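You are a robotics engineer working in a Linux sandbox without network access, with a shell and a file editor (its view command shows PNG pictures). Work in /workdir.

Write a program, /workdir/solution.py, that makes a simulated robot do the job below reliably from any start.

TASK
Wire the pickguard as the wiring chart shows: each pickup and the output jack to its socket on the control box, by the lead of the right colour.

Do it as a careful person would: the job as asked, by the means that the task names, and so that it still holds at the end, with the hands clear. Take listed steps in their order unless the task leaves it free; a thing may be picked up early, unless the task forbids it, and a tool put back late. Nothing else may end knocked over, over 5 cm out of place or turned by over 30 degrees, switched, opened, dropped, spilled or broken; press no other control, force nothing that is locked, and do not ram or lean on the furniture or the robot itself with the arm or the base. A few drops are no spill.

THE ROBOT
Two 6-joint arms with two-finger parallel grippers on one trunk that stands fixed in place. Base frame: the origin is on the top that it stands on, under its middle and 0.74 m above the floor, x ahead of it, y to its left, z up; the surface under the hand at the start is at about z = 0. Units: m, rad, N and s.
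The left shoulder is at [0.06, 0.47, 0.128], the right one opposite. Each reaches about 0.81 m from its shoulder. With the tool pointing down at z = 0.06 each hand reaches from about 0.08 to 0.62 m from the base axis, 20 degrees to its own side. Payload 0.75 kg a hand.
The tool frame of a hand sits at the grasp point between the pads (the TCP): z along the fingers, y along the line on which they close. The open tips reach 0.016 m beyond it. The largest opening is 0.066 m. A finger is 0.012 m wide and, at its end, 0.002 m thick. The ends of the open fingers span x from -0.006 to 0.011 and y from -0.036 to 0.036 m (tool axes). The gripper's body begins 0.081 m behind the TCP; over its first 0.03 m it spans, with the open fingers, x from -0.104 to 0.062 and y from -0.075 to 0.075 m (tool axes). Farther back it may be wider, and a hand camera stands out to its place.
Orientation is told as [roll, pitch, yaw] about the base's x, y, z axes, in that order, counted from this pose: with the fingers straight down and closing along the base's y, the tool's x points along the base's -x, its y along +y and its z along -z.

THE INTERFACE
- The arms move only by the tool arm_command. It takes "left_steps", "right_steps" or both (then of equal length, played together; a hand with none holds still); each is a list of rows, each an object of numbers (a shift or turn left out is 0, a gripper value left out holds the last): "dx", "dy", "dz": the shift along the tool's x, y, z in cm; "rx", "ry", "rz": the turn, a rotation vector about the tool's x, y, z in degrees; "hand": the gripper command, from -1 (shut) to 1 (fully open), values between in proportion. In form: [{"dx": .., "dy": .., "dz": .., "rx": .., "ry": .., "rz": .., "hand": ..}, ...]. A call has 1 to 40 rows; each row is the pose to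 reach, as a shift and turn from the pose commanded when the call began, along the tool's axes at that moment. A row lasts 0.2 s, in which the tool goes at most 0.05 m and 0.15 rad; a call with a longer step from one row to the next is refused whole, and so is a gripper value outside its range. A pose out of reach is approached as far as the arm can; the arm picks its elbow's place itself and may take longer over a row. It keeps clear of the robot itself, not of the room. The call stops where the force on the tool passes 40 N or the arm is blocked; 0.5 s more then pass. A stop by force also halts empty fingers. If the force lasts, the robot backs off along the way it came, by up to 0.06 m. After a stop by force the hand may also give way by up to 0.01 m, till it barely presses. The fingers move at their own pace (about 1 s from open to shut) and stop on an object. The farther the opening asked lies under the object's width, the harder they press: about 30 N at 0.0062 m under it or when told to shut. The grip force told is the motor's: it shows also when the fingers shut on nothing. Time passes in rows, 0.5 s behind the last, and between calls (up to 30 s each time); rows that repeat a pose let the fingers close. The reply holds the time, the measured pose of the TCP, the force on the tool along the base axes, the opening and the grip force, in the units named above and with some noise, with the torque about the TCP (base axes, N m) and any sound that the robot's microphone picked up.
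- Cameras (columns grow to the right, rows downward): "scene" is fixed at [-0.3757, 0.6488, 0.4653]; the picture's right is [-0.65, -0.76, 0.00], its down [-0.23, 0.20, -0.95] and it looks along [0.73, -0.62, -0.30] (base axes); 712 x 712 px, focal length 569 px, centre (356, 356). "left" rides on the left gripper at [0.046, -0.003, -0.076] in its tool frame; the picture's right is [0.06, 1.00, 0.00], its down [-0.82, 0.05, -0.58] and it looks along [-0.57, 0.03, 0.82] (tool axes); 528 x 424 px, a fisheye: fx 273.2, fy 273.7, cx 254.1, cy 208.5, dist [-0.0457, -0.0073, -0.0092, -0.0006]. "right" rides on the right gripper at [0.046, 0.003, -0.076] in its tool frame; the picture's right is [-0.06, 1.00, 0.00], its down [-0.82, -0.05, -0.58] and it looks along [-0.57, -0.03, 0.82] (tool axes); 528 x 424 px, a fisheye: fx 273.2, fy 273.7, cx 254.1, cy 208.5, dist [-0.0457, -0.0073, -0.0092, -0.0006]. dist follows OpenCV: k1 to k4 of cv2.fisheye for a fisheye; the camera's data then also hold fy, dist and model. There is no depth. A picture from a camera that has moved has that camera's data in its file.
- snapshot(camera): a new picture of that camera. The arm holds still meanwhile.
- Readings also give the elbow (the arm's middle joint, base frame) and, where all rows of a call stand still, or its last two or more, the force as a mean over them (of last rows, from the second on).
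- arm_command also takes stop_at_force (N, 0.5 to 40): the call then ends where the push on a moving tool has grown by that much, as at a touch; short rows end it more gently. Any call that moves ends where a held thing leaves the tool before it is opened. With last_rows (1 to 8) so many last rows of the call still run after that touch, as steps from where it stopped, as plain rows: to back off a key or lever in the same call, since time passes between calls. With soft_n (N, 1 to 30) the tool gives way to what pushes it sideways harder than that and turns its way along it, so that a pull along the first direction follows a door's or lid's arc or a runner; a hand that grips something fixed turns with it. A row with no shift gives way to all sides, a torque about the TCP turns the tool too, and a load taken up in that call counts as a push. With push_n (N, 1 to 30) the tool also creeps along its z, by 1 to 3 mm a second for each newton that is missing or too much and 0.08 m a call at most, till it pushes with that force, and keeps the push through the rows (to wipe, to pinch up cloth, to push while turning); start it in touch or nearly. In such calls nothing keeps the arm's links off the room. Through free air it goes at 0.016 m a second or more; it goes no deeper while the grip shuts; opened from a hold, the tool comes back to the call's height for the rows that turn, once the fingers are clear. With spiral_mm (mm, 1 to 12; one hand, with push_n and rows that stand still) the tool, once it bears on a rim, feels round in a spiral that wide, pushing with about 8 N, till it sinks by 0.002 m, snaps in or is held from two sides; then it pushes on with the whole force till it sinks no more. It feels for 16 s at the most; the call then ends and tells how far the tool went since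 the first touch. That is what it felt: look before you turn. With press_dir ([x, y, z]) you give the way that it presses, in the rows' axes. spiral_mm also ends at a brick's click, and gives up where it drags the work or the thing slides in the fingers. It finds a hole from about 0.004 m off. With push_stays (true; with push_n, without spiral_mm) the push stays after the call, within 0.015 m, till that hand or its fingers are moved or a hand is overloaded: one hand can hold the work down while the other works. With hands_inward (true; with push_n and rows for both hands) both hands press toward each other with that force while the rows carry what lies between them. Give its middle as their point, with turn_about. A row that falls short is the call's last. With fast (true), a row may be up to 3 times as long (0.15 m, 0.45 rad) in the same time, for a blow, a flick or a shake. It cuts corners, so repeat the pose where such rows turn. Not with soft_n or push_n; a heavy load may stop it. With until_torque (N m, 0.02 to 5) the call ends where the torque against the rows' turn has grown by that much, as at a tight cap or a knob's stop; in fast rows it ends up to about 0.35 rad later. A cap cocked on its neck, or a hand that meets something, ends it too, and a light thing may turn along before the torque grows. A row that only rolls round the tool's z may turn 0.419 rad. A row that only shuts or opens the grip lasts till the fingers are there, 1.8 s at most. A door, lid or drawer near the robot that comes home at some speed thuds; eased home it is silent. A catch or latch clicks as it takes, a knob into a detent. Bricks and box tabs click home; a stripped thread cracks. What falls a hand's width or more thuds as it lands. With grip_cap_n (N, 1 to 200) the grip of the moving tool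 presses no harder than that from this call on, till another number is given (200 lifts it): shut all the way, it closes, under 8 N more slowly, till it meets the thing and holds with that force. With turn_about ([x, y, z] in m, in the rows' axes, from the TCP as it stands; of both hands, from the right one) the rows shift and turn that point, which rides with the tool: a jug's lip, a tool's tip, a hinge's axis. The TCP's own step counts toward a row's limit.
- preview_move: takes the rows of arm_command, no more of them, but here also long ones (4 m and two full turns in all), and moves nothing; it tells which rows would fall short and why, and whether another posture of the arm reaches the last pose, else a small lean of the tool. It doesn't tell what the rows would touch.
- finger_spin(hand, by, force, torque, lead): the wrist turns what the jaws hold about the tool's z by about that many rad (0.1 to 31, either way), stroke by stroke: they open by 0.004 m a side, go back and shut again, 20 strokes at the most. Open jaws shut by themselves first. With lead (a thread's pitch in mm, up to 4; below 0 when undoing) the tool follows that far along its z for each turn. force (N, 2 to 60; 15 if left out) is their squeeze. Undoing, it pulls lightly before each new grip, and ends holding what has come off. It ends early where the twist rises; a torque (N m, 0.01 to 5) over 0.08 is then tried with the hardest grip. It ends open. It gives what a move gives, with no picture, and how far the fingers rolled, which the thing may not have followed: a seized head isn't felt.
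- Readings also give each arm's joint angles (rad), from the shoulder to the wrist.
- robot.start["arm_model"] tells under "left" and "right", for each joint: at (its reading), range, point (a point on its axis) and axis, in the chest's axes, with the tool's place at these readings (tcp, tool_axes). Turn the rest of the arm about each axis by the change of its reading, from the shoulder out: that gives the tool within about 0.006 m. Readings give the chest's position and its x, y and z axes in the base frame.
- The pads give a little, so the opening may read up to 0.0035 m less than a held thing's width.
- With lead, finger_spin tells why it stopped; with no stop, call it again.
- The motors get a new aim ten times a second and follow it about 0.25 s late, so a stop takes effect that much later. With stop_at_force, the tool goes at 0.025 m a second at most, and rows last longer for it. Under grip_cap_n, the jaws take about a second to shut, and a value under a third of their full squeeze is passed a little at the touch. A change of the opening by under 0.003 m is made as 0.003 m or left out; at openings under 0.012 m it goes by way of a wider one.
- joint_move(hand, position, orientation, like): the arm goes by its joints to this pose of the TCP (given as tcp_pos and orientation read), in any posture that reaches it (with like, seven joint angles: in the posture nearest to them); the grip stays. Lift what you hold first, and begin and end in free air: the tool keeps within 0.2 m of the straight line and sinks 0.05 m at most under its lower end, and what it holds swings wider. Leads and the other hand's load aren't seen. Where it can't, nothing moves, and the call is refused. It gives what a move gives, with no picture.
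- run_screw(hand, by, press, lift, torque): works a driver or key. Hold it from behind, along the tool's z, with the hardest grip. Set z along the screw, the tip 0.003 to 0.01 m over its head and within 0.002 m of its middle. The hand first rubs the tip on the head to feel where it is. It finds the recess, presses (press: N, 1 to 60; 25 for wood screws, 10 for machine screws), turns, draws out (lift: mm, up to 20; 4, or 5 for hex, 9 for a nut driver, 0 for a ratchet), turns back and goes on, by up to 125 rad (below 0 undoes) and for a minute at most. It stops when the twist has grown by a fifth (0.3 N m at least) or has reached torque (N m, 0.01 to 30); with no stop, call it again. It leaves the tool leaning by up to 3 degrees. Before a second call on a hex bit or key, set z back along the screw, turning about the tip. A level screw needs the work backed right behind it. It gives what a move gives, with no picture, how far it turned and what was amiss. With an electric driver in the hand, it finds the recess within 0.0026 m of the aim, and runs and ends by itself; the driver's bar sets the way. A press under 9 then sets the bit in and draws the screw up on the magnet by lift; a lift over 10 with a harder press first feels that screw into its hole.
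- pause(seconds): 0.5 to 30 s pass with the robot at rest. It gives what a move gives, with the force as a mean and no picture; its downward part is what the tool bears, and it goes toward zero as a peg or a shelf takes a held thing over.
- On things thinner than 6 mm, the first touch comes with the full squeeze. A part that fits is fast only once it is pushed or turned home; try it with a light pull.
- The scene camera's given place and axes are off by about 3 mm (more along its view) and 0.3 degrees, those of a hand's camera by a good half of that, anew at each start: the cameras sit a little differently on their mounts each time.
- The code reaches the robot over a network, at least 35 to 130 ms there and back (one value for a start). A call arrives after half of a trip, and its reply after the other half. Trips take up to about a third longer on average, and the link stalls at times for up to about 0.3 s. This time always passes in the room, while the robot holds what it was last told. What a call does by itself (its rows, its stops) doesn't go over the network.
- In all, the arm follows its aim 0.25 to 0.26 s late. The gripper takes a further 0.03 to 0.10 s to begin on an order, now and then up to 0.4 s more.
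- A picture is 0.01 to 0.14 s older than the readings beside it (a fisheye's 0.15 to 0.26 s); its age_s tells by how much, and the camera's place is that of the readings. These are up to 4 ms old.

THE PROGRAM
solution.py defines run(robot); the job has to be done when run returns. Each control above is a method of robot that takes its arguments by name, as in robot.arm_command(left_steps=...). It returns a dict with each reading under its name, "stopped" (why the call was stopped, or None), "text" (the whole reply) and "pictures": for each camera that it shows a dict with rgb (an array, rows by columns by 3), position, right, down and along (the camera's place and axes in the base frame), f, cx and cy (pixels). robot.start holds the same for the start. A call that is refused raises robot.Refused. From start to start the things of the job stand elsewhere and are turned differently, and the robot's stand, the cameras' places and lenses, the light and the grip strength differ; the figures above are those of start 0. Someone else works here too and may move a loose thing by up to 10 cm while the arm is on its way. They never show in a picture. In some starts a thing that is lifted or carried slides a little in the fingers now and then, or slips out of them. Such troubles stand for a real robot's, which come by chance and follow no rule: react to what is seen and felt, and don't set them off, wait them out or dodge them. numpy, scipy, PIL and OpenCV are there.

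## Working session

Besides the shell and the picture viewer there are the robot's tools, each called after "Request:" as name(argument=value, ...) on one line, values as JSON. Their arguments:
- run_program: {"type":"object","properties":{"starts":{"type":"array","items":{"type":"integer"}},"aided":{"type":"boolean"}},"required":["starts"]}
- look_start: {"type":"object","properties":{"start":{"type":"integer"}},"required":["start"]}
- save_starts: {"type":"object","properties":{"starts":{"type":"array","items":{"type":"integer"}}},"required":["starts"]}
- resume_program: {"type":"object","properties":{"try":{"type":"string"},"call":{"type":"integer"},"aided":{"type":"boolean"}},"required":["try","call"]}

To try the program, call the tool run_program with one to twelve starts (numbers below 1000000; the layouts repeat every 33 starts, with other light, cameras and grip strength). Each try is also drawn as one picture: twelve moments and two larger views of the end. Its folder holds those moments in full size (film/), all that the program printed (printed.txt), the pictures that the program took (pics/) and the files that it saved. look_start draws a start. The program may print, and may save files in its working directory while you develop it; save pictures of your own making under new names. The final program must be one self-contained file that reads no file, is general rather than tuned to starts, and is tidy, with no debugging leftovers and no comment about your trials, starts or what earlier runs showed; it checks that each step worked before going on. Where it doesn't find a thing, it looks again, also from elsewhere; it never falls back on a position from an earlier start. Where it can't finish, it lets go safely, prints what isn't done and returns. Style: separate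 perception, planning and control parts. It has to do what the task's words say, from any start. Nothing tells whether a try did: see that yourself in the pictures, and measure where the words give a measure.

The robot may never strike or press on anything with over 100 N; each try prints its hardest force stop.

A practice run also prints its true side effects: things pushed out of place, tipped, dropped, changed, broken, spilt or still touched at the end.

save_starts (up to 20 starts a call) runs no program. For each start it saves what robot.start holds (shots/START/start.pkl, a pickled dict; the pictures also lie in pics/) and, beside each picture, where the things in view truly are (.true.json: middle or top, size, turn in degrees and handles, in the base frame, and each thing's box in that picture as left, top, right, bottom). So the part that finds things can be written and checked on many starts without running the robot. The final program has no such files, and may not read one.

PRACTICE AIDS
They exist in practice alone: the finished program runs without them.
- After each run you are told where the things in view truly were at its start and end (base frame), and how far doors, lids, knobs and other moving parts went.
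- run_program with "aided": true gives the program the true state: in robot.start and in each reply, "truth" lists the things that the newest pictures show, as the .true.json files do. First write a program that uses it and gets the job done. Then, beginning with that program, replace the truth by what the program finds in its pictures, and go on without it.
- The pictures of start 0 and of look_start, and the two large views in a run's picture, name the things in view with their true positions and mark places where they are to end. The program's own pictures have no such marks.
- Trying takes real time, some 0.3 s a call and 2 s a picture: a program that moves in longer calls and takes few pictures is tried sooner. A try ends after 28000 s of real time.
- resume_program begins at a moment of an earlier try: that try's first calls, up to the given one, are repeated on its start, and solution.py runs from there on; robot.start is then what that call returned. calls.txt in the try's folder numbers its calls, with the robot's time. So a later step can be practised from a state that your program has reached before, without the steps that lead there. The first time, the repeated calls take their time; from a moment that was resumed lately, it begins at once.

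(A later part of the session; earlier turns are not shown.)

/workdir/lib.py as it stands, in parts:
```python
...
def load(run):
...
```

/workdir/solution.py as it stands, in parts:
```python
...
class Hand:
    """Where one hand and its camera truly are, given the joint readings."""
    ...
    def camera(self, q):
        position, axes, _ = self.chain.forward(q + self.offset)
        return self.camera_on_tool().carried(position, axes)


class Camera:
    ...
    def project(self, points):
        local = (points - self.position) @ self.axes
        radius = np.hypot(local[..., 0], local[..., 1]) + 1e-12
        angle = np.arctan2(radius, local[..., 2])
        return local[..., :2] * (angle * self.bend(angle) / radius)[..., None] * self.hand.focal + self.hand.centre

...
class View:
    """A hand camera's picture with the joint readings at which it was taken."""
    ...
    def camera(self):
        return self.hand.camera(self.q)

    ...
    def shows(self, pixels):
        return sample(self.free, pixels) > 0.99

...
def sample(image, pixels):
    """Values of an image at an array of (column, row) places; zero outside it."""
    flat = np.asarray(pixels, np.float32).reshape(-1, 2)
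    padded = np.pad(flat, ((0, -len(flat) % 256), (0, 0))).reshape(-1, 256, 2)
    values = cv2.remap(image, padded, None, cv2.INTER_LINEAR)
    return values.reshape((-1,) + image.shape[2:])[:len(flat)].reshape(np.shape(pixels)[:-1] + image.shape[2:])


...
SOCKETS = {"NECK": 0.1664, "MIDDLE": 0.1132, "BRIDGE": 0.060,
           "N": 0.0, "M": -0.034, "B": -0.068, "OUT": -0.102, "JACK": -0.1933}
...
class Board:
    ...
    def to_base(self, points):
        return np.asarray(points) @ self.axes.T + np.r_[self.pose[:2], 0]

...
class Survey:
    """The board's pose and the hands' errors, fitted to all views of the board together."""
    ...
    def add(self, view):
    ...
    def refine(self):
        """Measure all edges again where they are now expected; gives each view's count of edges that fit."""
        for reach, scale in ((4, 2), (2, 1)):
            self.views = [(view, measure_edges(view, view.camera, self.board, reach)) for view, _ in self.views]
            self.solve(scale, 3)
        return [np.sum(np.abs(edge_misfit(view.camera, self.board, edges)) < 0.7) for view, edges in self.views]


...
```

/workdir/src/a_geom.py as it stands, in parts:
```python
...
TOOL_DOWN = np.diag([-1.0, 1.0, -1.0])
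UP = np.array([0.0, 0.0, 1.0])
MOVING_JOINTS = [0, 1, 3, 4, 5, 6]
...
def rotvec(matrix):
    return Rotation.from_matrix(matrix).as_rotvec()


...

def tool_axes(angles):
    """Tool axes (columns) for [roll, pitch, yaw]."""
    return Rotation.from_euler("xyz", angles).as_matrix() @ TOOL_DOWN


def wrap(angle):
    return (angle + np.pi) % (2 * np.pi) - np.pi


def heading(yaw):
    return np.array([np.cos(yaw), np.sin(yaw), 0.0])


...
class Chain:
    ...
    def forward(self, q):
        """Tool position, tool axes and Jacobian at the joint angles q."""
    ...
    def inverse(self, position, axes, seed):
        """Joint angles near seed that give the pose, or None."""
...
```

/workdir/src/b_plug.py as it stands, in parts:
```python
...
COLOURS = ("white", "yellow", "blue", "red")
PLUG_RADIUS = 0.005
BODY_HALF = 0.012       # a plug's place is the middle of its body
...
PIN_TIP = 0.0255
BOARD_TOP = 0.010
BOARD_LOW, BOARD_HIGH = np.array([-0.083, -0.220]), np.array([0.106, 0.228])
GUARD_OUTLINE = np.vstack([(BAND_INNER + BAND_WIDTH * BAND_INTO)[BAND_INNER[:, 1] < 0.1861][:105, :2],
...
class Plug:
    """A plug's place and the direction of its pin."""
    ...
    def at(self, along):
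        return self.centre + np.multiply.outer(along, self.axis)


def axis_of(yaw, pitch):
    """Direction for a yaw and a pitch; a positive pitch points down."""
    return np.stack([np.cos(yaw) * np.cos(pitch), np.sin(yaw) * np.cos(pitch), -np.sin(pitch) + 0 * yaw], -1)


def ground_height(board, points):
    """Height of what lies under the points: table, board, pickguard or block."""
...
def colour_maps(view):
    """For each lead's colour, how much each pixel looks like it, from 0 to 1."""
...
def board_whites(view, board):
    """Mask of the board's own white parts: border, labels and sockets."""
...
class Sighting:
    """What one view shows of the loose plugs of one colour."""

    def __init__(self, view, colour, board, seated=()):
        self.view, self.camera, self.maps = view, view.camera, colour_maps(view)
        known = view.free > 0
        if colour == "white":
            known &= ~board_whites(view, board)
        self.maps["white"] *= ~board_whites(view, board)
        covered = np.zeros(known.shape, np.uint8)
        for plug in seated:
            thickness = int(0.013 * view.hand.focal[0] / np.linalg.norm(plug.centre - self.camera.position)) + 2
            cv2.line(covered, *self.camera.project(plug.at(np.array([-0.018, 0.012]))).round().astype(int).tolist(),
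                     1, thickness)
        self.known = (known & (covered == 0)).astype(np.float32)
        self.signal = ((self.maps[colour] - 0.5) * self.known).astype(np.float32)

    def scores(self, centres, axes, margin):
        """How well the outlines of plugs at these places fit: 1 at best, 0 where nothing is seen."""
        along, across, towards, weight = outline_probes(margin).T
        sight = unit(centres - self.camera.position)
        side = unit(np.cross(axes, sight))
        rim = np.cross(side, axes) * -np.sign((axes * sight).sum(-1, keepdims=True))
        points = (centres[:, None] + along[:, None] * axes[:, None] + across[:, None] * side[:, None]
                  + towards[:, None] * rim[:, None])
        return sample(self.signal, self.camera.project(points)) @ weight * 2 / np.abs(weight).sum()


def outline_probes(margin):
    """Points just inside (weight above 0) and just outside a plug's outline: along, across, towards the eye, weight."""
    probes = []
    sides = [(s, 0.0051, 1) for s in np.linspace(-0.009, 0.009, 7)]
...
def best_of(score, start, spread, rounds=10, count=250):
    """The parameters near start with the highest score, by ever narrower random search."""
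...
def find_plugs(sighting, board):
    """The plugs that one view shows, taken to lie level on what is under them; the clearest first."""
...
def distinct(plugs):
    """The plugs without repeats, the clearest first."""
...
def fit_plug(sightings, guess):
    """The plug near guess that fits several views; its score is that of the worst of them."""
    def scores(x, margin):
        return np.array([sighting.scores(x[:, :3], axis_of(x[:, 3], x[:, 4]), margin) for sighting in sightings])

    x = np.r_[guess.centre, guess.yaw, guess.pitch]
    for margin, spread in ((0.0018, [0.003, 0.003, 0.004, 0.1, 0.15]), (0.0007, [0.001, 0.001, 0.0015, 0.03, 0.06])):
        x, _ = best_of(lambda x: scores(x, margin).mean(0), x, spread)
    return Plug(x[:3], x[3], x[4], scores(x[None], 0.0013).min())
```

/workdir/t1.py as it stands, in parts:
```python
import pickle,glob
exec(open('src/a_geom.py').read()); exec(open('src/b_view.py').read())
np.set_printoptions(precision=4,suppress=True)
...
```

View /workdir/v/m.png

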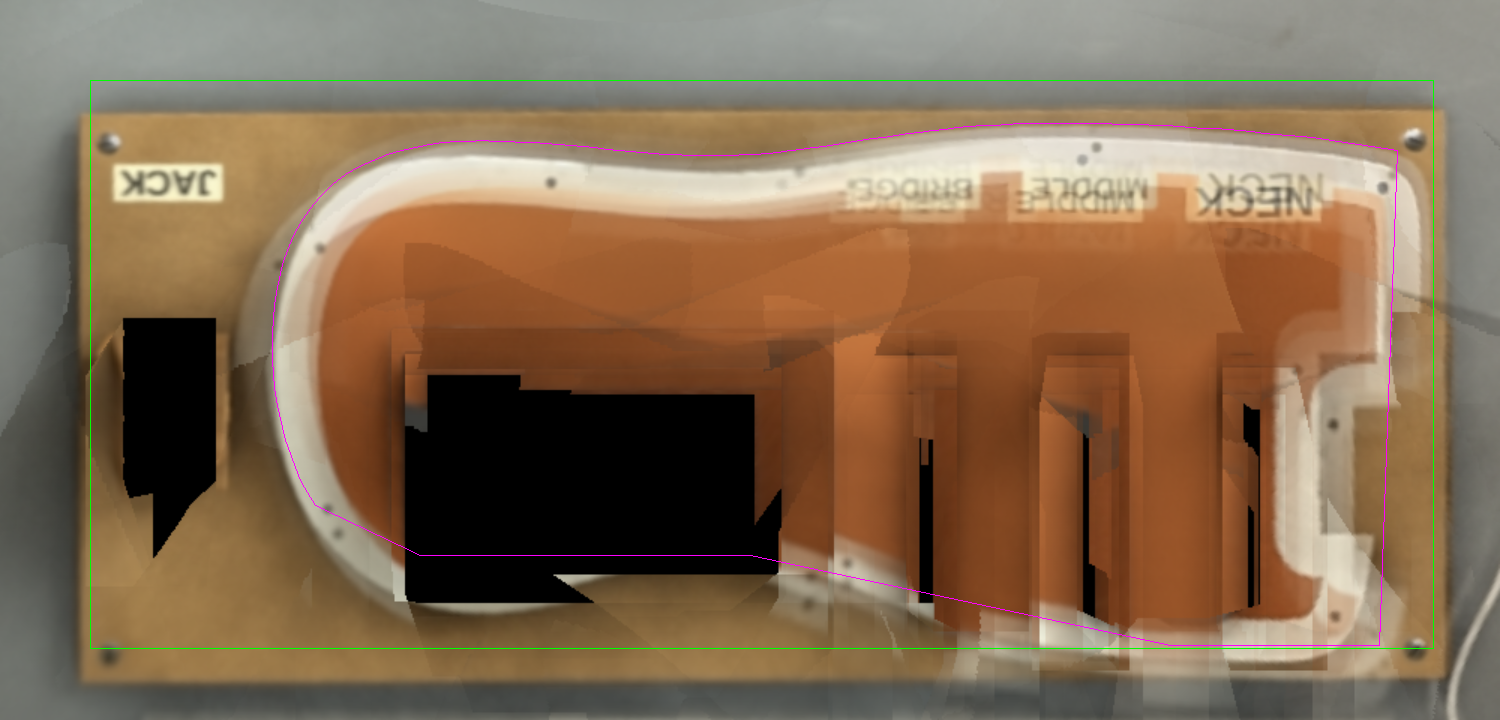

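```bash
cd /workdir && python3 - <<'E'
s=open('src/b_plug.py').read()
s=s.replace("np.array([-0.083, -0.220]), np.array([0.106, 0.228])","np.array([-0.074, -0.224]), np.array([0.117, 0.232])")
s=s.replace('''    def __init__(self, view, colour, board, seated=()):
        self.view, self.camera, self.maps = view, view.camera, colour_maps(view)
        known = view.free > 0
        if colour == "white":
            known &= ~board_whites(view, board)
        self.maps["white"] *= ~board_whites(view, board)
''','''    def __init__(self, view, colour, board=None, seated=()):
        self.view, self.camera, self.maps = view, view.camera, colour_maps(view)
        known = view.free > 0
        if board is not None:
            whites = board_whites(view, board)
            self.maps["white"] *= ~whites
            known &= ~whites | (colour != "white")
''')
s=s.replace('''        return sample(self.signal, self.camera.project(points)) @ weight * 2 / np.abs(weight).sum()
''','''        return sample(self.signal, self.camera.project(points)) @ weight * 2 / np.abs(weight).sum()

    def clutter(self, points):
        """The share of the points at which some lead shows."""
        return sample(np.max(list(self.maps.values()), 0).astype(np.float32), self.camera.project(points)).mean()
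''')
s=s.replace('''    x = np.r_[guess.centre, guess.yaw, guess.pitch]
    for margin, spread in ((0.0018, [0.003, 0.003, 0.004, 0.1, 0.15]), (0.0007, [0.001, 0.001, 0.0015, 0.03, 0.06])):
        x, _ = best_of(lambda x: scores(x, margin).mean(0), x, spread)
    return Plug(x[:3], x[3], x[4], scores(x[None], 0.0013).min())
''','''    x = np.r_[guess.centre, guess.yaw, guess.pitch]
    free = np.array([1, 1, len(sightings) > 1, 1, len(sightings) > 1])
    for margin, spread in ((0.0018, [0.003, 0.003, 0.004, 0.1, 0.15]), (0.0007, [0.001, 0.001, 0.0015, 0.03, 0.06])):
        x, _ = best_of(lambda x: scores(x, margin).mean(0), x, free * spread)
    return Plug(x[:3], x[3], x[4], scores(x[None], 0.0013).min())


def plug_in_socket(board, socket, gap=0.0):
    """A plug in a socket, gap short of home."""
    return Plug(board.socket(socket) - (BODY_HALF + gap) * board.axes[:, 0], board.pose[2], 0.0)


def measure_gap(view, colour, board, socket):
    """How far the plug in a socket is from home; None if no plug of the colour is in it."""
    sighting, home = Sighting(view, colour), plug_in_socket(board, socket)

    def scores(x, margin):
        centres = home.centre + np.c_[-x[:, 0], x[:, 1], 0 * x[:, 0]] @ board.axes.T
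        return sighting.scores(centres, axis_of(home.yaw + x[:, 2], 0.0), margin)

    gaps = np.arange(-0.002, 0.012, 0.0005)
    start = gaps[scores(np.c_[gaps, 0 * gaps, 0 * gaps], 0.0013).argmax()]
    x, _ = best_of(lambda x: scores(x, 0.0008), [start, 0, 0], [0.001, 0.0006, 0.02], 6, 120)
    #D note('gap', socket, x * 1000, scores(x[None], 0.0013))
    return x[0] if scores(x[None], 0.0013)[0] > 0.55 and abs(x[1]) < 0.003 else None
''')
open('src/b_plug.py','w').write(s)
s=open('src/a_geom.py').read()
s=s.replace('''def tool_axes(angles):
    """Tool axes (columns) for [roll, pitch, yaw]."""
    return Rotation.from_euler("xyz", angles).as_matrix() @ TOOL_DOWN
''','''def hand_axes(angles):
    """Axes of the hand frame for [roll, pitch, yaw]: with the fingers down, x is ahead, y left and z up."""
    return Rotation.from_euler("xyz", angles).as_matrix()


def tool_axes(angles):
    return hand_axes(angles) @ TOOL_DOWN
''')
open('src/a_geom.py','w').write(s)
E
cat > src/c_plan.py <<'E'


# ============================================================================
# Planning
# ============================================================================

# The wiring chart: each lead's colour and its two sockets, in the order in which they are plugged.
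WIRING = {"blue": ("B", "BRIDGE"), "yellow": ("M", "MIDDLE"), "red": ("JACK", "OUT"), "white": ("N", "NECK")}
CORD_REACH = {"blue": 0.17, "yellow": 0.19, "red": 0.15, "white": 0.26}     # from a socket, with slack to spare

GRIP_DEPTH = 0.011      # from the TCP down to the axis of a plug that is held with the finger tips on the table
SHOULDER_REACH = 0.565
TRAVEL_HEIGHT = 0.10
PARKED = {"right": ((0.28, -0.45, 0.22), (0, 0, 0)), "left": ((0.28, 0.40, 0.22), (0, 0, 0))}

# Hand poses from which the bench is searched for the board, and for leads.
BOARD_SEARCH = [(0.36, -0.19, 0.20), (0.30, -0.22, 0.24), (0.38, -0.28, 0.22), (0.33, -0.12, 0.22)]
LOOKOUTS = ([("right", place, 0.0) for place in
             [(0.25, -0.45), (0.39, -0.47), (0.20, -0.28), (0.31, -0.28), (0.18, -0.10), (0.30, -0.10), (0.24, 0.03)]]
            + [("left", place, 0.0) for place in [(0.19, 0.14), (0.30, 0.14), (0.41, 0.15), (0.50, 0.22)]]
            + [("right", place, 1.5) for place in [(0.25, -0.38), (0.25, -0.20), (0.25, -0.03), (0.37, -0.35)]]
            + [("right", place, -1.2) for place in [(0.20, -0.32), (0.36, -0.20), (0.33, -0.05), (0.48, -0.46)]])
LOOKOUT_HEIGHT, LOOKOUT_PITCH = 0.16, 0.3

# Hand poses in the board frame, varied enough to tell the joints' offsets from the camera's.
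SURVEY_POSES = {
    "right": [((-0.03, -0.17, 0.11), (0, 0.15, 0)), ((-0.06, -0.20, 0.09), (0, -0.3, 0.3)),
              ((-0.05, -0.05, 0.10), (0, -0.2, 0)), ((-0.14, 0.0, 0.11), (0, -0.1, 0.2)),
              ((-0.04, 0.11, 0.10), (0, 0.1, 0)), ((0.0, 0.08, 0.14), (0, 0, -1.2)),
              ((-0.02, 0.0, 0.16), (0.35, 0.3, 0)), ((0.02, -0.08, 0.14), (0, 0, 1.3)),
              ((-0.05, -0.10, 0.13), (0, 0.45, 0.6)), ((0.0, 0.0, 0.17), (0, 0.1, 2.6))],
    "left": [((-0.05, 0.22, 0.14), (0, -0.1, -0.8)), ((-0.06, 0.19, 0.11), (0, -0.25, 0)),
             ((-0.16, 0.20, 0.11), (0, -0.2, -0.4)), ((-0.08, 0.21, 0.11), (-0.35, 0.2, 0.2)),
             ((0.0, 0.25, 0.12), (0, -0.1, -1.57)), ((0.04, 0.25, 0.15), (0.2, 0, -2.3)),
             ((-0.14, 0.30, 0.13), (0, -0.45, -0.9))]}


class Grasp:
    """A way to take a plug: by which arm, which way round, and with what lean of the hand."""

    def __init__(self, side, plug, yaw, backwards, lean, cost):
        self.side, self.plug, self.backwards, self.lean, self.cost = side, plug, backwards, lean, cost
        self.yaw, self.along, self.opening = yaw, 0.0, 0.022
        self.outward = 0

    @property
    def ready_to_insert(self):
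        return self.side == "right" and not self.backwards and self.lean == 0

    @property
    def angles(self):
        yaw = self.yaw + wrap(self.plug.yaw + np.pi * self.backwards - self.yaw)
        return np.array([0.0, np.clip(self.plug.pitch, -0.6, 0.6) * (-1) ** self.backwards + self.lean, yaw])

    @property
    def position(self):
        return self.plug.at(self.along) + hand_axes(self.angles)[:, 2] * (GRIP_DEPTH + 0.006 * abs(self.lean))

    def finger_points(self):
        """Points on the two open fingers, from their tips upward."""
        section = [(0.0, 0.0), (0.004, 0.0), (0.007, 0.010), (0.013, 0.026), (0.024, 0.05)]
        local = [(x, side * (self.opening / 2 + out), up - 0.016)
                 for x in (-0.010, -0.004, 0.003) for side in (-1, 1) for out, up in section]
        return self.position + np.array(local) @ hand_axes(self.angles).T

    def swept_points(self):
        """Points on the ground that the finger tips pass as they shut."""
        local = [(x, side * y, -0.014) for x in np.arange(-0.011, 0.005, 0.0015)
                 for side in (-1, 1) for y in np.arange(0.0075, self.opening / 2 + 0.005, 0.0015)]
        return self.position + np.array(local) @ hand_axes(self.angles).T

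    def intrusion(self, board):
        """How deep the fingers would be in the board."""
        points = self.finger_points()
        ground = ground_height(board, points)
        return np.max((ground - points[:, 2]) * (ground > 0))


def bearing(hand, position):
    """Direction and distance of a place from a hand's shoulder."""
    x, y = position[:2] - hand.chain.points[0, :2]
    return np.arctan2(y, x), np.hypot(x, y)


def wrist_yaws(hand, position, yaw):
    """The yaw with as many whole turns as the wrist allows at a place."""
    direction = bearing(hand, position)[0]
    return [y for y in wrap(yaw) + np.array([0, -2, 2]) * np.pi if abs(y - direction) < 2.8]


def outward_turn(plug, others):
    """The sense in which a plug turns away from the other plug of its lead, where that lies beside it; else 0."""
    for other in others:
        offset = other.centre - plug.centre
        if other is not plug and np.linalg.norm(offset) < 0.08 and plug.axis @ other.axis > 0.5:
            return -np.sign(np.cross(plug.axis, offset)[2])
    return 0


def grasp_options(hands, plugs):
    """All ways to take one of the plugs, the most direct first."""
    options = []
    for plug, (side, hand), backwards in itertools.product(plugs, hands.items(), (False, True)):
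        distance = bearing(hand, plug.centre)[1]
        if distance > SHOULDER_REACH + 0.015:
            continue
        for yaw, lean in itertools.product(wrist_yaws(hand, plug.centre, plug.yaw + np.pi * backwards), (0, 0.4, -0.4)):
            grasp = Grasp(side, plug, yaw, backwards, lean, 0.0)
            grasp.outward = outward_turn(plug, plugs)
            grasp.cost = (3 * (not grasp.ready_to_insert) + 2 * abs(lean) + 0.2 * backwards + 4 * (plug.score < 0.7)
                          + 5 * max(0.22 - distance, distance - 0.5, 0) - plug.score + (side == "left") * plug.centre[1])
            if grasp.ready_to_insert and grasp.outward * yaw > 0:
                grasp.cost += 0.3 * abs(yaw)
            options.append(grasp)
    return sorted(options, key=lambda grasp: grasp.cost)


def fit_fingers(grasp, sighting, board):
    """Set the grasp's place along the plug and its opening to keep clear of cords; gives the share left in the way."""
    best = (np.inf,)
    for grasp.along, grasp.opening in itertools.product((0.0, 0.002, -0.002, 0.004), (0.022, 0.017)):
        blocked = sighting.clutter(grasp.swept_points()) + (grasp.intrusion(board) > 0.003)
        best = min(best, (blocked + 2 * abs(grasp.along) + 2 * (0.022 - grasp.opening), blocked, grasp.along, grasp.opening))
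    _, blocked, grasp.along, grasp.opening = best
    return blocked


def resting_places(hands, board, grasp, colour, tethered, others):
    """Hand poses that lay the held plug where the right hand can take it for its socket, the best first."""
    hand, socket = hands[grasp.side], board.socket(WIRING[colour][0])
    places = []
    for x, y in itertools.product(np.arange(-0.21, -0.11, 0.03), np.arange(-0.30, 0.26, 0.03)):
        centre = board.to_base([x, y, PLUG_RADIUS + 0.002])
        distance = bearing(hands["right"], centre)[1]
        if not 0.21 < distance < 0.52 or bearing(hand, centre)[1] > 0.55:
            continue
        cost = (3 * np.linalg.norm(centre - grasp.plug.centre) + 2 * np.linalg.norm(centre - socket) + 3 * abs(x + 0.16)
                + sum(np.linalg.norm(centre - other.centre) < 0.045 for other in others)
                + 50 * tethered * max(np.linalg.norm(centre - socket) - CORD_REACH[colour], 0))
        for pin in np.radians([0, -30, 30, -60, 60, 90]):
            for yaw in wrist_yaws(hand, centre, pin + np.pi * grasp.backwards):
                swing = yaw - grasp.angles[2]
                angles = np.array([0.0, grasp.lean, yaw])
                position = centre + hand_axes(angles)[:, 2] * (GRIP_DEPTH + 0.006 * abs(grasp.lean))
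                places.append((cost + 0.1 * abs(pin) + abs(swing) * (0.15 + 0.3 * (swing * grasp.outward < 0)),
                               position, angles))
    return [place[1:] for place in sorted(places, key=lambda place: place[0])]
E
cat > src/d_arm.py <<'E'


# ============================================================================
# Control: one arm
# ============================================================================

FULL_OPENING = 0.066
DEAD_BAND = np.array([3.0, 0.0, 7.0, 3.0, 4.0, 3.0]) * 1e-3    # joint lag that friction holds, rad
SHOULDER_BAND = 0.032                                           # the same for the shoulder, per m of reach
STIFFNESS = np.array([78.0, 150.0, 125.0, 55.0, 58.0, 6.3])     # N m per rad of joint lag
JOINT_TOLERANCE = np.array([0.7, 0.7, 0.9, 1.2, 1.2, 2.4]) * 1e-3
JOINT_MARGIN = 0.07


class Unreachable(Exception):
    """The arm can't get to a pose."""


class Arm:
    """One arm, moved in true poses: joint offsets and joint friction are made up for."""

    def __init__(self, robot, hand):
        self.robot, self.hand, self.side, self.chain = robot, hand, hand.side, hand.chain
        self.read(robot.start)
        self.aim = self.q.copy()

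    def read(self, reply):
        self.reply = reply
        self.width = reply[self.side + "_gripper_width"]
        q = np.array(reply[self.side + "_joint angles"])[MOVING_JOINTS]
        position, _, jac = self.chain.forward(q)
        gain = jac[:3].T @ np.linalg.inv(jac[:3] @ jac[:3].T + 0.02 * np.eye(3))
        self.q = q + gain @ (reply[self.side + "_tcp_pos"] - position)

    def look(self):
        self.read(self.robot.pause(seconds=0.5))
        return View(self.hand, self.robot.snapshot(camera=self.side)["pictures"][self.side], self.q, self.width)

    @property
    def position(self):
        return self.chain.forward(self.q + self.hand.offset)[0]

    @property
    def angles(self):
        """True roll, pitch and yaw; the yaw counts whole turns of the wrist."""
        angles = Rotation.from_matrix(self.chain.forward(self.q + self.hand.offset)[1] @ TOOL_DOWN).as_euler("xyz")
        wound = self.q[0] - self.q[5]
        angles[2] = wound + wrap(angles[2] - wound)
        return angles

    def joints_for(self, position, angles, seed):
        q = self.chain.inverse(position, tool_axes(angles), seed + self.hand.offset)
        if q is None:
            raise Unreachable
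        q = q - self.hand.offset
        if np.any(q < self.chain.limits[:, 0] + JOINT_MARGIN) or np.any(q > self.chain.limits[:, 1] - JOINT_MARGIN):
            raise Unreachable
        return q

    def path(self, stations, step=0.035, swing=0.13):
        """Joint angles along straight lines through (position, angles) stations."""
        position, angles, q, path = self.position, self.angles, self.q, []
        for to_position, to_angles in stations:
            shift, rotation = np.subtract(to_position, position), np.subtract(to_angles, angles)
            count = int(np.ceil(max(np.linalg.norm(shift) / step, np.linalg.norm(rotation) / swing, 0.01)))
            for part in np.arange(1, count + 1) / count:
                q = self.joints_for(position + part * shift, angles + part * rotation, q)
                path.append(q)
            position, angles = np.array(to_position, float), np.array(to_angles, float)
        return path

    def can_follow(self, stations):
        """Whether the stations are in reach and clear of the robot's own body."""
        try:
            path = self.path(stations, 0.05, 0.3)
        except Unreachable:
            return False
        path = path[::-1][::1 + len(path) // 40][::-1]
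        return "fall short" not in self.robot.preview_move(**{self.side + "_steps": self.rows(path)})["text"]

    def route(self, position, angles, *then, height=TRAVEL_HEIGHT):
        """Stations that lead over the things on the bench to a pose, from which the stations then can follow; or None."""
        here, position, now = self.position, np.array(position, float), self.angles
        rise = [(np.r_[here[:2], height], now)] if here[2] < height - 0.01 else []
        over = [(np.r_[position[:2], height], angles)] if position[2] < height - 0.01 else []
        middle = (here + position) / 2
        open_air = self.chain.points[0] * [1, 1, 0] + 0.34 * heading(bearing(self.hand, middle)[0]) + UP * (height + 0.03)
        for detour in ([], [(open_air, now), (open_air, angles)]):
            stations = rise + detour + over + [(position, angles)]
            if self.can_follow(stations + list(then)):
                return stations
        return None

    def go(self, position, angles, opening=None, tolerance=0.015, height=TRAVEL_HEIGHT):
        stations = self.route(position, angles, height=height)
        if stations is None:
            raise Unreachable
        self.move(*stations, opening=opening, tolerance=tolerance)

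    def move(self, *stations, opening=None, step=0.035, tolerance=0.004):
        self.play(self.path(stations, step), opening)
        position, angles = stations[-1]
        for _ in range(4):
            if (np.linalg.norm(self.position - position) < tolerance
                    and np.linalg.norm(self.angles - angles) < 0.01 + 8 * tolerance):
                return
            if self.reply["stopped"] or np.linalg.norm(self.position - position) > 0.03:
                #D note('move fell short', self.position - position, self.reply['text'].split('\n')[-2:])
                raise Unreachable
            self.play([self.joints_for(position, angles, self.q)])

    def play(self, path, opening=None):
        """Follow a joint path in free air, with each joint's aim ahead by its dead band."""
        q, lead, aims = self.q.copy(), self.aim - self.q, []
        for target in path:
            moves = np.abs(target - q) > JOINT_TOLERANCE
            lead = np.where(moves, np.sign(target - q) * self.band(target), lead)
            q = np.where(moves, target, q)
            aims.append(q + lead)
        before = path[-2] if len(path) > 1 else self.q
        self.send(aims, opening)
        # A joint that has just moved rests at the edge of its dead band, which tells where its aim is.
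        band = self.band(self.q)
        lead = np.clip(self.aim - self.q, -band, band)
        self.aim = self.q + np.where((self.q - before) * np.sign(lead) > 0.002, np.sign(lead) * band, lead)

    def band(self, q):
        return DEAD_BAND + np.eye(6)[1] * SHOULDER_BAND * bearing(self.hand, self.chain.forward(q)[0])[1]

    def press(self, position, angles, lead, force, point):
        """Aim at a pose, and beyond it by the joint lag that makes the hand push with a force at a point."""
        q = self.joints_for(position, angles, self.q)
        jac = self.chain.forward(q + self.hand.offset)[2]
        self.send([q + lead + jac.T @ np.r_[force, np.cross(point - position, force)] / STIFFNESS])

    def relax(self):
        self.send([self.q])

    def grip(self, opening):
        self.send([self.aim], opening)

    def rows(self, aims):
        position, axes, _ = self.chain.forward(self.aim)
        rows = []
        for aim in aims:
            to_position, to_axes, _ = self.chain.forward(aim)
            values = np.r_[axes.T @ (to_position - position) * 100, np.degrees(rotvec(axes.T @ to_axes))]
            rows.append(dict(zip(("dx", "dy", "dz", "rx", "ry", "rz"), map(float, values))))
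        return rows

    def send(self, aims, opening=None):
        """Play joint aims as rows of arm_command, with more put between them where a step would be too long."""
        spaced = [self.aim]
        for aim in aims:
            last = spaced[-1]
            (a, a_axes, _), (b, b_axes, _) = self.chain.forward(last), self.chain.forward(aim)
            count = 1 + int(max(np.linalg.norm(b - a) / 0.046, np.linalg.norm(rotvec(a_axes.T @ b_axes)) / 0.143))
            spaced += [last + (aim - last) * k / count for k in range(1, count + 1)]
        for first in range(1, len(spaced), 18):
            rows = self.rows(spaced[first:first + 18])
            if opening is not None:
                rows = [dict(row, hand=float(np.clip(2 * opening / FULL_OPENING - 1, -1, 1))) for row in rows]
            self.read(self.robot.arm_command(**{self.side + "_steps": rows}))
            self.aim = spaced[first + len(rows) - 1].copy()
            #D if self.reply['stopped'] or 'out of reach' in self.reply['text']: note('STOP', self.reply['text'].split('\n')[-1][:150])
            if self.reply["stopped"] or "out of reach" in self.reply["text"]:
                self.aim = self.q.copy()
                return
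E
rm src/c_arm.py
cat > src/e_task.py <<'E'


# ============================================================================
# Control: the job
# ============================================================================

HELD_WIDTH = (0.0075, 0.0105)       # what the gripper reads on a plug's body
PIN_LENGTH = PIN_TIP - BODY_HALF
HOME_GAP = 0.002
RELEASE_OPENING = 0.02


class Job:
    def __init__(self, robot):
        self.robot = robot
        self.hands = {side: Hand(robot.start, side) for side in ("right", "left")}
        self.arms = {side: Arm(robot, hand) for side, hand in self.hands.items()}
        self.survey = Survey(list(self.hands.values()), (*BOARD_SEARCH[0][:2], 0.0))
        self.board = self.survey.board
        self.filled = {}        # socket: colour of the plug in it
        self.seen = {colour: [] for colour in COLOURS}
        self.parked = set()

    # ---- arms

    def use(self, side):
        """An arm, with the other one out of its way."""
        for other in self.arms:
            if other != side:
                self.park(other)
        self.parked.discard(side)
        return self.arms[side]

    def park(self, side):
        if side not in self.parked:
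            self.arms[side].go(*PARKED[side], opening=FULL_OPENING)
            self.parked.add(side)

    def view_from(self, side, position, angles):
        """A view from a hand pose; None if the arm can't get there."""
        arm = self.use(side)
        try:
            arm.go(position, np.array(angles, float), opening=FULL_OPENING)
        except Unreachable:
            return None
        return arm.look()

    # ---- finding things

    def locate_board(self):
        """Find the board and learn the hands' errors from it."""
        for position in BOARD_SEARCH:
            view = self.view_from("right", position, (0, 0, 0))
            if view is not None and self.survey.add(view):
                break
        else:
            return False
        for side, poses in SURVEY_POSES.items():
            for position, angles in poses:
                view = self.view_from(side, self.board.to_base(position), np.add(angles, UP * self.board.pose[2]))
                if view is not None:
                    self.survey.add(view)
            counts = self.survey.refine()
            #D note('survey', side, np.array(counts), self.board.pose * 1000, self.hands[side].errors * 1000)
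        #D keep(self)
        for colour in COLOURS:
            self.seen[colour] = distinct([plug for view, _ in self.survey.views for plug in self.loose_plugs(view, colour)
                                          if plug.score > 0.75])
        return sum(count > 60 for count, (view, _) in zip(counts, self.survey.views) if view.hand.side == "right") >= 5

    def sighting(self, view, colour):
        return Sighting(view, colour, self.board, [plug_in_socket(self.board, socket) for socket in self.filled])

    def loose_plugs(self, view, colour):
        return [plug for plug in find_plugs(self.sighting(view, colour), self.board)
                if 0.05 < plug.centre[0] < 0.65 and -0.65 < plug.centre[1] < 0.36]

    def search(self, colour, thorough):
        """The loose plugs of a lead, looked for first where they were seen last."""
        wanted = sum(socket not in self.filled for socket in WIRING[colour])
        hint = self.seen[colour][0].centre if self.seen[colour] else self.board.socket(WIRING[colour][0]) - [0.15, 0, 0]
        plugs = []
        for side, place, yaw in sorted(LOOKOUTS, key=lambda at: np.linalg.norm(
                at[1] - 0.04 * heading(at[2])[:2] - hint[:2]) + 0.08 * (at[2] != 0)):
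            view = self.view_from(side, (*place, LOOKOUT_HEIGHT), (0, LOOKOUT_PITCH, yaw))
            if view is not None:
                plugs = distinct(plugs + self.loose_plugs(view, colour))
            if sum(plug.score > 0.75 for plug in plugs) >= wanted and not thorough:
                break
        self.seen[colour] = plugs[:wanted + 2]
        #D note('search', colour, [show(p) for p in plugs])
        return self.seen[colour]

    def inspect(self, grasp, colour):
        """Look at the plug closely from the sides and from above, and put the grasp on it; gives the last sighting."""
        sightings = []
        for sideways in (0.045, -0.045, 0.0):
            axes = hand_axes(grasp.angles * [1, 0, 1] + [0, grasp.lean, 0])
            for part in (1.0, 0.5):
                position = grasp.plug.centre + axes @ [0.02, part * sideways, 0.085]
                view = self.view_from(grasp.side, position, (0, grasp.lean, grasp.angles[2]))
                if view is not None:
                    sightings.append(self.sighting(view, colour))
                    break
        if not sightings:
            return None
        starts = [plug for plug in find_plugs(sightings[-1], self.board)
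                  if np.linalg.norm(plug.centre - grasp.plug.centre) < 0.025]
        plug = max((fit_plug(sightings, start) for start in starts[:2] + [grasp.plug]), key=lambda plug: plug.score)
        #D note('inspect', len(sightings), show(plug), truth(colour, plug))
        if plug.score < 0.6 or abs(wrap(plug.yaw - grasp.plug.yaw)) > 0.6:
            return None
        grasp.plug = plug
        return sightings[-1]

    # ---- taking and laying down

    def approach(self, grasp):
        """The way to a grasp; None if there is none."""
        above = grasp.position + 0.05 * hand_axes(grasp.angles)[:, 2]
        return self.use(grasp.side).route(above, grasp.angles, (grasp.position - 0.003 * UP, grasp.angles))

    def take(self, colour, failures):
        """Pick up a loose plug of a lead; gives the grasp and the plug in the hand frame, or None."""
        options, looked = grasp_options(self.hands, self.search(colour, failures >= 4)), []
        for tolerated in (0.03, 0.5):
            for grasp in options:
                if any(plug is grasp.plug for plug in looked) or self.approach(grasp) is None:
                    continue
                looked.append(grasp.plug)
                sighting = self.inspect(grasp, colour)
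                if sighting is None:
                    continue
                blocked = fit_fingers(grasp, sighting, self.board)
                #D note('grasp', grasp.side, grasp.backwards, grasp.lean, grasp.angles, grasp.along, grasp.opening, 'blocked', blocked)
                if blocked < tolerated or (blocked < 0.5 and len(self.seen[colour]) == 1):
                    held = self.pick(grasp)
                    return None if held is None else (grasp, held)
                looked.append(grasp.plug)
            looked = []
        return None

    def pick(self, grasp):
        """Carry out a grasp and lift the plug; gives the plug in the hand frame, or None."""
        arm, angles, position, stations = self.arms[grasp.side], grasp.angles, grasp.position, self.approach(grasp)
        if stations is None:
            return None
        up = hand_axes(angles)[:, 2]
        arm.move(*stations, opening=grasp.opening)
        arm.move((position + 0.022 * up, angles), tolerance=0.003)
        for height in (0.016, 0.011, 0.005, -0.0005):
            arm.play([arm.joints_for(position + height * up, angles, arm.q)])
        if (arm.position - position) @ up > 0.001:
            arm.play([arm.joints_for(position, angles, arm.q)])
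        #D note('down', (arm.position - position) @ hand_axes(angles) * 1000, (arm.angles - angles) * 1000)
        held = None
        if (arm.position - position) @ up < 0.0045:
            arm.grip(0.0)
            centre = (grasp.plug.centre - arm.position) @ hand_axes(arm.angles)
            held = Plug(centre * [1, 0, 1], 0.0, grasp.plug.pitch - arm.angles[1])
            #D note('shut', arm.width, show(held))
        if held is None or not HELD_WIDTH[0] < arm.width < HELD_WIDTH[1] + 0.003:
            held = None
            arm.grip(grasp.opening)
        arm.move((position + 0.05 * up, angles), tolerance=0.01)
        return held if arm.width > HELD_WIDTH[0] else None

    def lay_down(self, grasp, colour):
        """Lay the held plug where it can be taken for its socket."""
        arm = self.arms[grasp.side]
        others = [plug for other in COLOURS for plug in self.seen[other]
                  if np.linalg.norm(plug.centre - grasp.plug.centre) > 0.02]
        places = resting_places(self.hands, self.board, grasp, colour, colour in self.filled.values(), others)
        for position, angles in places[:60]:
            stations = arm.route(position, angles, height=0.075)
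            if stations is not None:
                arm.move(*stations, tolerance=0.003)
                #D note('laid', arm.position * 1000, arm.angles, arm.width)
                self.seen[colour] = [Plug(position, angles[2], 0.0)]
                break
        self.let_go(arm)

    def let_go(self, arm):
        """Open the fingers a little and draw them back."""
        arm.grip(RELEASE_OPENING)
        arm.move((arm.position + 0.05 * hand_axes(arm.angles)[:, 2], arm.angles), tolerance=0.01)

    # ---- plugging in

    def plug_in(self, held, colour, socket):
        """Bring the held plug's pin into the socket and push it home; gives whether the plug is in the socket."""
        arm = self.arms["right"]
        line = Line(self.board, socket, held)
        arm.go(*line.pose(-0.03, (0, 0.02)), height=0.085)
        #D arm.look()
        for offset in ((0, 0), (0, 0.0015), (0, -0.0015), (0.0015, 0), (-0.0015, 0), (0, 0.003), (0, -0.003)):
            if arm.width < HELD_WIDTH[0]:
                return False
            arm.move(line.pose(-0.026, offset), tolerance=0.003)
            #D arm.look()
            for depth in (-0.015, -0.008, -0.003):
                arm.play(arm.path([line.pose(depth, offset)], 0.004))
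            #D note('glide', line.error(arm) * 1000)
            lead = arm.aim - arm.q
            if self.push(arm, line, offset, lead, 0.0, 6.0, 0.005):
                self.push(arm, line, line.error(arm)[1:], lead, 4.5, 13.5, PIN_LENGTH + 0.003)
                arm.relax()
                #D arm.look()
                self.let_go(arm)
                return True
            #D arm.look()
            arm.relax()
            arm.move((arm.position - 0.012 * line.axis, arm.angles), step=0.004, tolerance=0.01)
        return False

    def push(self, arm, line, offset, lead, force, most, deepest):
        """Push along a line, harder each time it sticks, till the plug clicks or is that deep; gives whether it did."""
        for _ in range(40):
            depth = line.error(arm)[0]
            position, angles = line.pose(depth + 0.002, offset)
            arm.press(position, angles, lead, force * line.axis, line.hole)
            #D note('  push', force, line.error(arm) * 1000, arm.reply['right_force'], arm.width, arm.reply.get('heard', ''))
            if line.error(arm)[0] > deepest or "snap" in str(arm.reply.get("heard", "")):
                return True
            if arm.reply["stopped"] or arm.width < 0.002:
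                return False
            if line.error(arm)[0] - depth < 0.0007:
                if force >= most:
                    return False
                force += 1.5
        return False

    def gap_at(self, socket, colour):
        """Look down on a socket: how far its plug is from home, or None if it has none."""
        for ahead in (0.03, 0.015):
            position = self.board.to_base([ahead, SOCKETS[socket], 0.10])
            view = self.view_from("right", position, (0, 0.1, self.board.pose[2]))
            gap = None if view is None else measure_gap(view, colour, self.board, socket)
            if gap is not None:
                return gap
        return None

    def push_home(self, socket, gap):
        """Take a plug that hangs in its socket by its boot, and push on its shoulder."""
        arm = self.use("right")
        line = Line(self.board, socket, Plug((0.017, 0, -GRIP_DEPTH), 0.0, 0.0))
        depth = PIN_LENGTH - gap
        arm.go(*line.pose(depth - 0.006, (0, 0.03)), opening=RELEASE_OPENING, height=0.085)
        arm.move(line.pose(depth - 0.006), tolerance=0.002)
        for back in (0.003, 0.0):
            arm.play([arm.joints_for(*line.pose(depth - back), arm.q)])
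        lead = arm.aim - arm.q
        arm.grip(0.0)
        #D note('boot', arm.width, line.error(arm) * 1000)
        #D arm.look()
        self.push(arm, line, (0, 0), lead, 3.0, 18.0, PIN_LENGTH + 0.008)
        arm.relax()
        #D arm.look()
        self.let_go(arm)

    def secure(self, socket, colour):
        """See that a socket's plug is home, and push it there if it isn't; gives whether it is."""
        gap = self.gap_at(socket, colour)
        #D if FORCE_BOOT and gap is not None: self.push_home(socket, gap); gap = self.gap_at(socket, colour)
        for _ in range(3):
            if gap is None or gap < HOME_GAP:
                break
            self.push_home(socket, gap)
            gap = self.gap_at(socket, colour)
        if gap is None:
            self.filled.pop(socket, None)
        else:
            self.filled[socket] = colour
        return gap is not None and gap < HOME_GAP

    # ---- the whole

    def wire(self, colour):
        """Plug in both ends of a lead."""
        failures = 0
        while failures < 8:
            empty = [socket for socket in WIRING[colour] if socket not in self.filled]
            if not empty:
                return
            failures += 1
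            try:
                taken = self.take(colour, failures)
                if taken is None:
                    continue
                grasp, held = taken
                if grasp.ready_to_insert and self.plug_in(held, colour, empty[0]):
                    self.secure(empty[0], colour)
                    self.seen[colour] = []
                    failures *= empty[0] not in self.filled
                else:
                    self.lay_down(grasp, colour)
            except (Unreachable, self.robot.Refused):
                #D import traceback; note(traceback.format_exc())
                self.recover()

    def recover(self):
        """Leave whatever the hands hold and lift them clear."""
        for side, arm in self.arms.items():
            if side not in self.parked:
                try:
                    self.let_go(arm)
                except (Unreachable, self.robot.Refused):
                    pass

    def do(self):
        """Do the job; gives what is left undone."""
        if not self.locate_board():
            return ["the pickguard was not found"]
        for _ in range(3):
            for colour in WIRING:
                self.wire(colour)
            undone = [f"the {colour} plug is not home in {socket}" for colour, sockets in WIRING.items()
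                      for socket in sockets if not self.secure(socket, colour)]
            if not undone:
                break
        return undone


class Line:
    """The line along which a held plug goes into a socket."""

    def __init__(self, board, socket, held):
        self.hole, self.axes, self.axis = board.socket(socket), board.axes, board.axes[:, 0]
        self.tip = held.at(PIN_TIP)
        self.angles = np.array([0.0, -held.pitch, board.pose[2] - held.yaw])

    def pose(self, depth, offset=(0, 0)):
        """The hand's pose with the pin's tip that deep, and that far left of and above the line."""
        return self.hole + self.axes @ np.r_[depth, offset] - hand_axes(self.angles) @ self.tip, self.angles

    def error(self, arm):
        """How deep the pin's tip is, and how far left of and above the line."""
        return (arm.position + hand_axes(arm.angles) @ self.tip - self.hole) @ self.axes


def run(robot):
    #D robot = spy(robot)
    job = Job(robot)
    undone = job.do()
    for side in job.arms:
        job.park(side)
    print("Not done: " + "; ".join(undone) if undone else "All four leads are plugged in as the chart shows.")
E
sed -i '1s/^/import itertools\n\n/' src/a_geom.py
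cat > dev.py <<'E'


# ---- development logging
import pickle as _pk, time as _tm
FORCE_BOOT = False
class Spy:
    def __init__(s, robot):
        s._r = robot; s.start = robot.start; s.Refused = robot.Refused; s.log = [('start', {}, robot.start)]; s.out = open('trace.txt', 'w'); s.n = 0; s.truth = []; s.t = 0
    def __getattr__(s, name):
        f = getattr(s._r, name)
        def call(**k):
            r = f(**k); s.n += 1; s.log.append((name, k, {a: b for a, b in r.items() if a != 'truth' or name == 'snapshot'})); s.t = r.get('time', s.t)
            if name == 'snapshot': s.truth = r.get('truth', [])
            if 'heard' in r and r['heard'] != 'snap': note('HEARD', r['heard'])
            return r
        return call
def spy(robot):
    global SPY; SPY = Spy(robot); return SPY
def note(*a): print('[%d]' % SPY.n, *a, file=SPY.out); SPY.out.flush()
def show(p): return '(%.1f %.1f %.1f y%.0f p%.1f s%.2f)' % (*(p.centre * 1000), np.degrees(p.yaw), np.degrees(p.pitch), p.score)
def truth(colour, p):
    T = [t for t in SPY.truth if t['name'] == colour + ' plug']
    if not T: return ''
    t = min(T, key=lambda t: np.linalg.norm(p.centre - t['centre'])); return 'TRUE %s y%d t%d' % (np.array(t['centre']) * 1000, t['yaw'] + 90, t['tilt'])
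def keep(job): _pk.dump((job.board.pose, {k: h.errors for k, h in job.hands.items()}), open('cal.pkl', 'wb'))
np.set_printoptions(precision=2, suppress=True, linewidth=250)
_run = run
def run(robot):
    try: _run(robot)
    finally: _pk.dump(SPY.log, open('log.pkl', 'wb'))
E
cat > build.py <<'E'
import sys,re,glob
s=''.join(open(f).read() for f in sorted(glob.glob('/workdir/src/*.py')))
if sys.argv[1]=='final': s=re.sub(r'^ *#D .*\n','',s,flags=re.M)
else: s=re.sub(r'^( *)#D ',r'\1',s,flags=re.M)+open('/workdir/dev.py').read()+'\n'.join(sys.argv[2:])+'\n'
open('/workdir/solution.py','w').write(s); compile(s,'solution.py','exec')
E
python3 build.py dev FORCE_BOOT=True
```

```text
(no output)
```

Request:
run_program(starts=[0], aided=true)

```text
start 0: the program crashed; ended at 120 s after 112 calls; force stops 0; side effects: none; picture: runs/014_start0/film.png
truly, at the start (base frame, m): white lead middle [0.28, 0.086, 0.002]; white plug middle [0.191, 0.035, 0.005], turned 108.0 degrees; white plug middle [0.178, 0.075, 0.005], turned 107.0 degrees; yellow lead middle [0.288, -0.111, 0.002]; yellow plug middle [0.226, -0.045, 0.005], turned 33.0 degrees; yellow plug middle [0.261, -0.022, 0.005], turned 33.0 degrees; blue lead middle [0.227, -0.23, 0.002]; blue plug middle [0.245, -0.151, 0.005], turned -27.0 degrees; blue plug middle [0.282, -0.17, 0.005], turned -27.0 degrees; red lead middle [0.277, -0.479, 0.002]; red plug middle [0.203, -0.461, 0.005], turned 60.0 degrees; red plug middle [0.224, -0.425, 0.005], turned 60.0 degrees; long tone bar middle [0.315, 0.37, 0.007], turned 0.0 degrees; bridge plate middle [0.435, 0.31, 0.01], turned 0.0 degrees; plate rest middle [0.435, 0.31, 0.004], turned -90.0 degrees; short tone bar middle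 [0.305, 0.33, 0.006], turned 0.0 degrees
truly, at the end (base frame, m): white lead middle [0.28, 0.086, 0.002]; white plug middle [0.191, 0.035, 0.005], turned 108.0 degrees; white plug middle [0.178, 0.075, 0.005], turned 107.0 degrees; yellow lead middle [0.288, -0.111, 0.002]; yellow plug middle [0.226, -0.045, 0.005], turned 33.0 degrees; yellow plug middle [0.261, -0.022, 0.005], turned 33.0 degrees; blue lead middle [0.227, -0.23, 0.002]; blue plug middle [0.245, -0.151, 0.005], turned -27.0 degrees; blue plug middle [0.282, -0.17, 0.005], turned -27.0 degrees; red lead middle [0.277, -0.479, 0.002]; red plug middle [0.203, -0.461, 0.005], turned 60.0 degrees; red plug middle [0.224, -0.425, 0.005], turned 60.0 degrees; finger brace middle [0.295, 0.255, 0.005], turned -2.0 degrees; bridge plate middle [0.435, 0.31, 0.01], turned 0.0 degrees; plate rest middle [0.435, 0.31, 0.004], turned -90.0 degrees; finger brace middle [0.29, 0.29, 0.005], turned 0.0 degrees
Traceback (most recent call last):
  File "solution.py", line 1324, in run
    try: _run(robot)
         ~~~~^^^^^^^
  File "solution.py", line 1292, in run
    undone = job.do()
  File "solution.py", line 1266, in do
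    for socket in sockets if not self.secure(socket, colour)]
                                 ~~~~~~~~~~~^^^^^^^^^^^^^^^^
  File "solution.py", line 1211, in secure
    gap = self.gap_at(socket, colour)
  File "solution.py", line 1185, in gap_at
    view = self.view_from("right", position, (0, 0.1, self.board.pose[2]))
  File "solution.py", line 989, in view_from
    arm = self.use(side)
  File "solution.py", line 978, in use
    self.park(other)
    ~~~~~~~~~^^^^^^^
  File "solution.py", line 984, in park
    self.arms[side].go(*PARKED[side], opening=FULL_OPENING)
    ~~~~~~~~~~~~~~~~~~^^^^^^^^^^^^^^^^^^^^^^^^^^^^^^^^^^^^^
  File "solution.py", line 877, in go
    raise Unreachable
<run_path>.Unreachable
```

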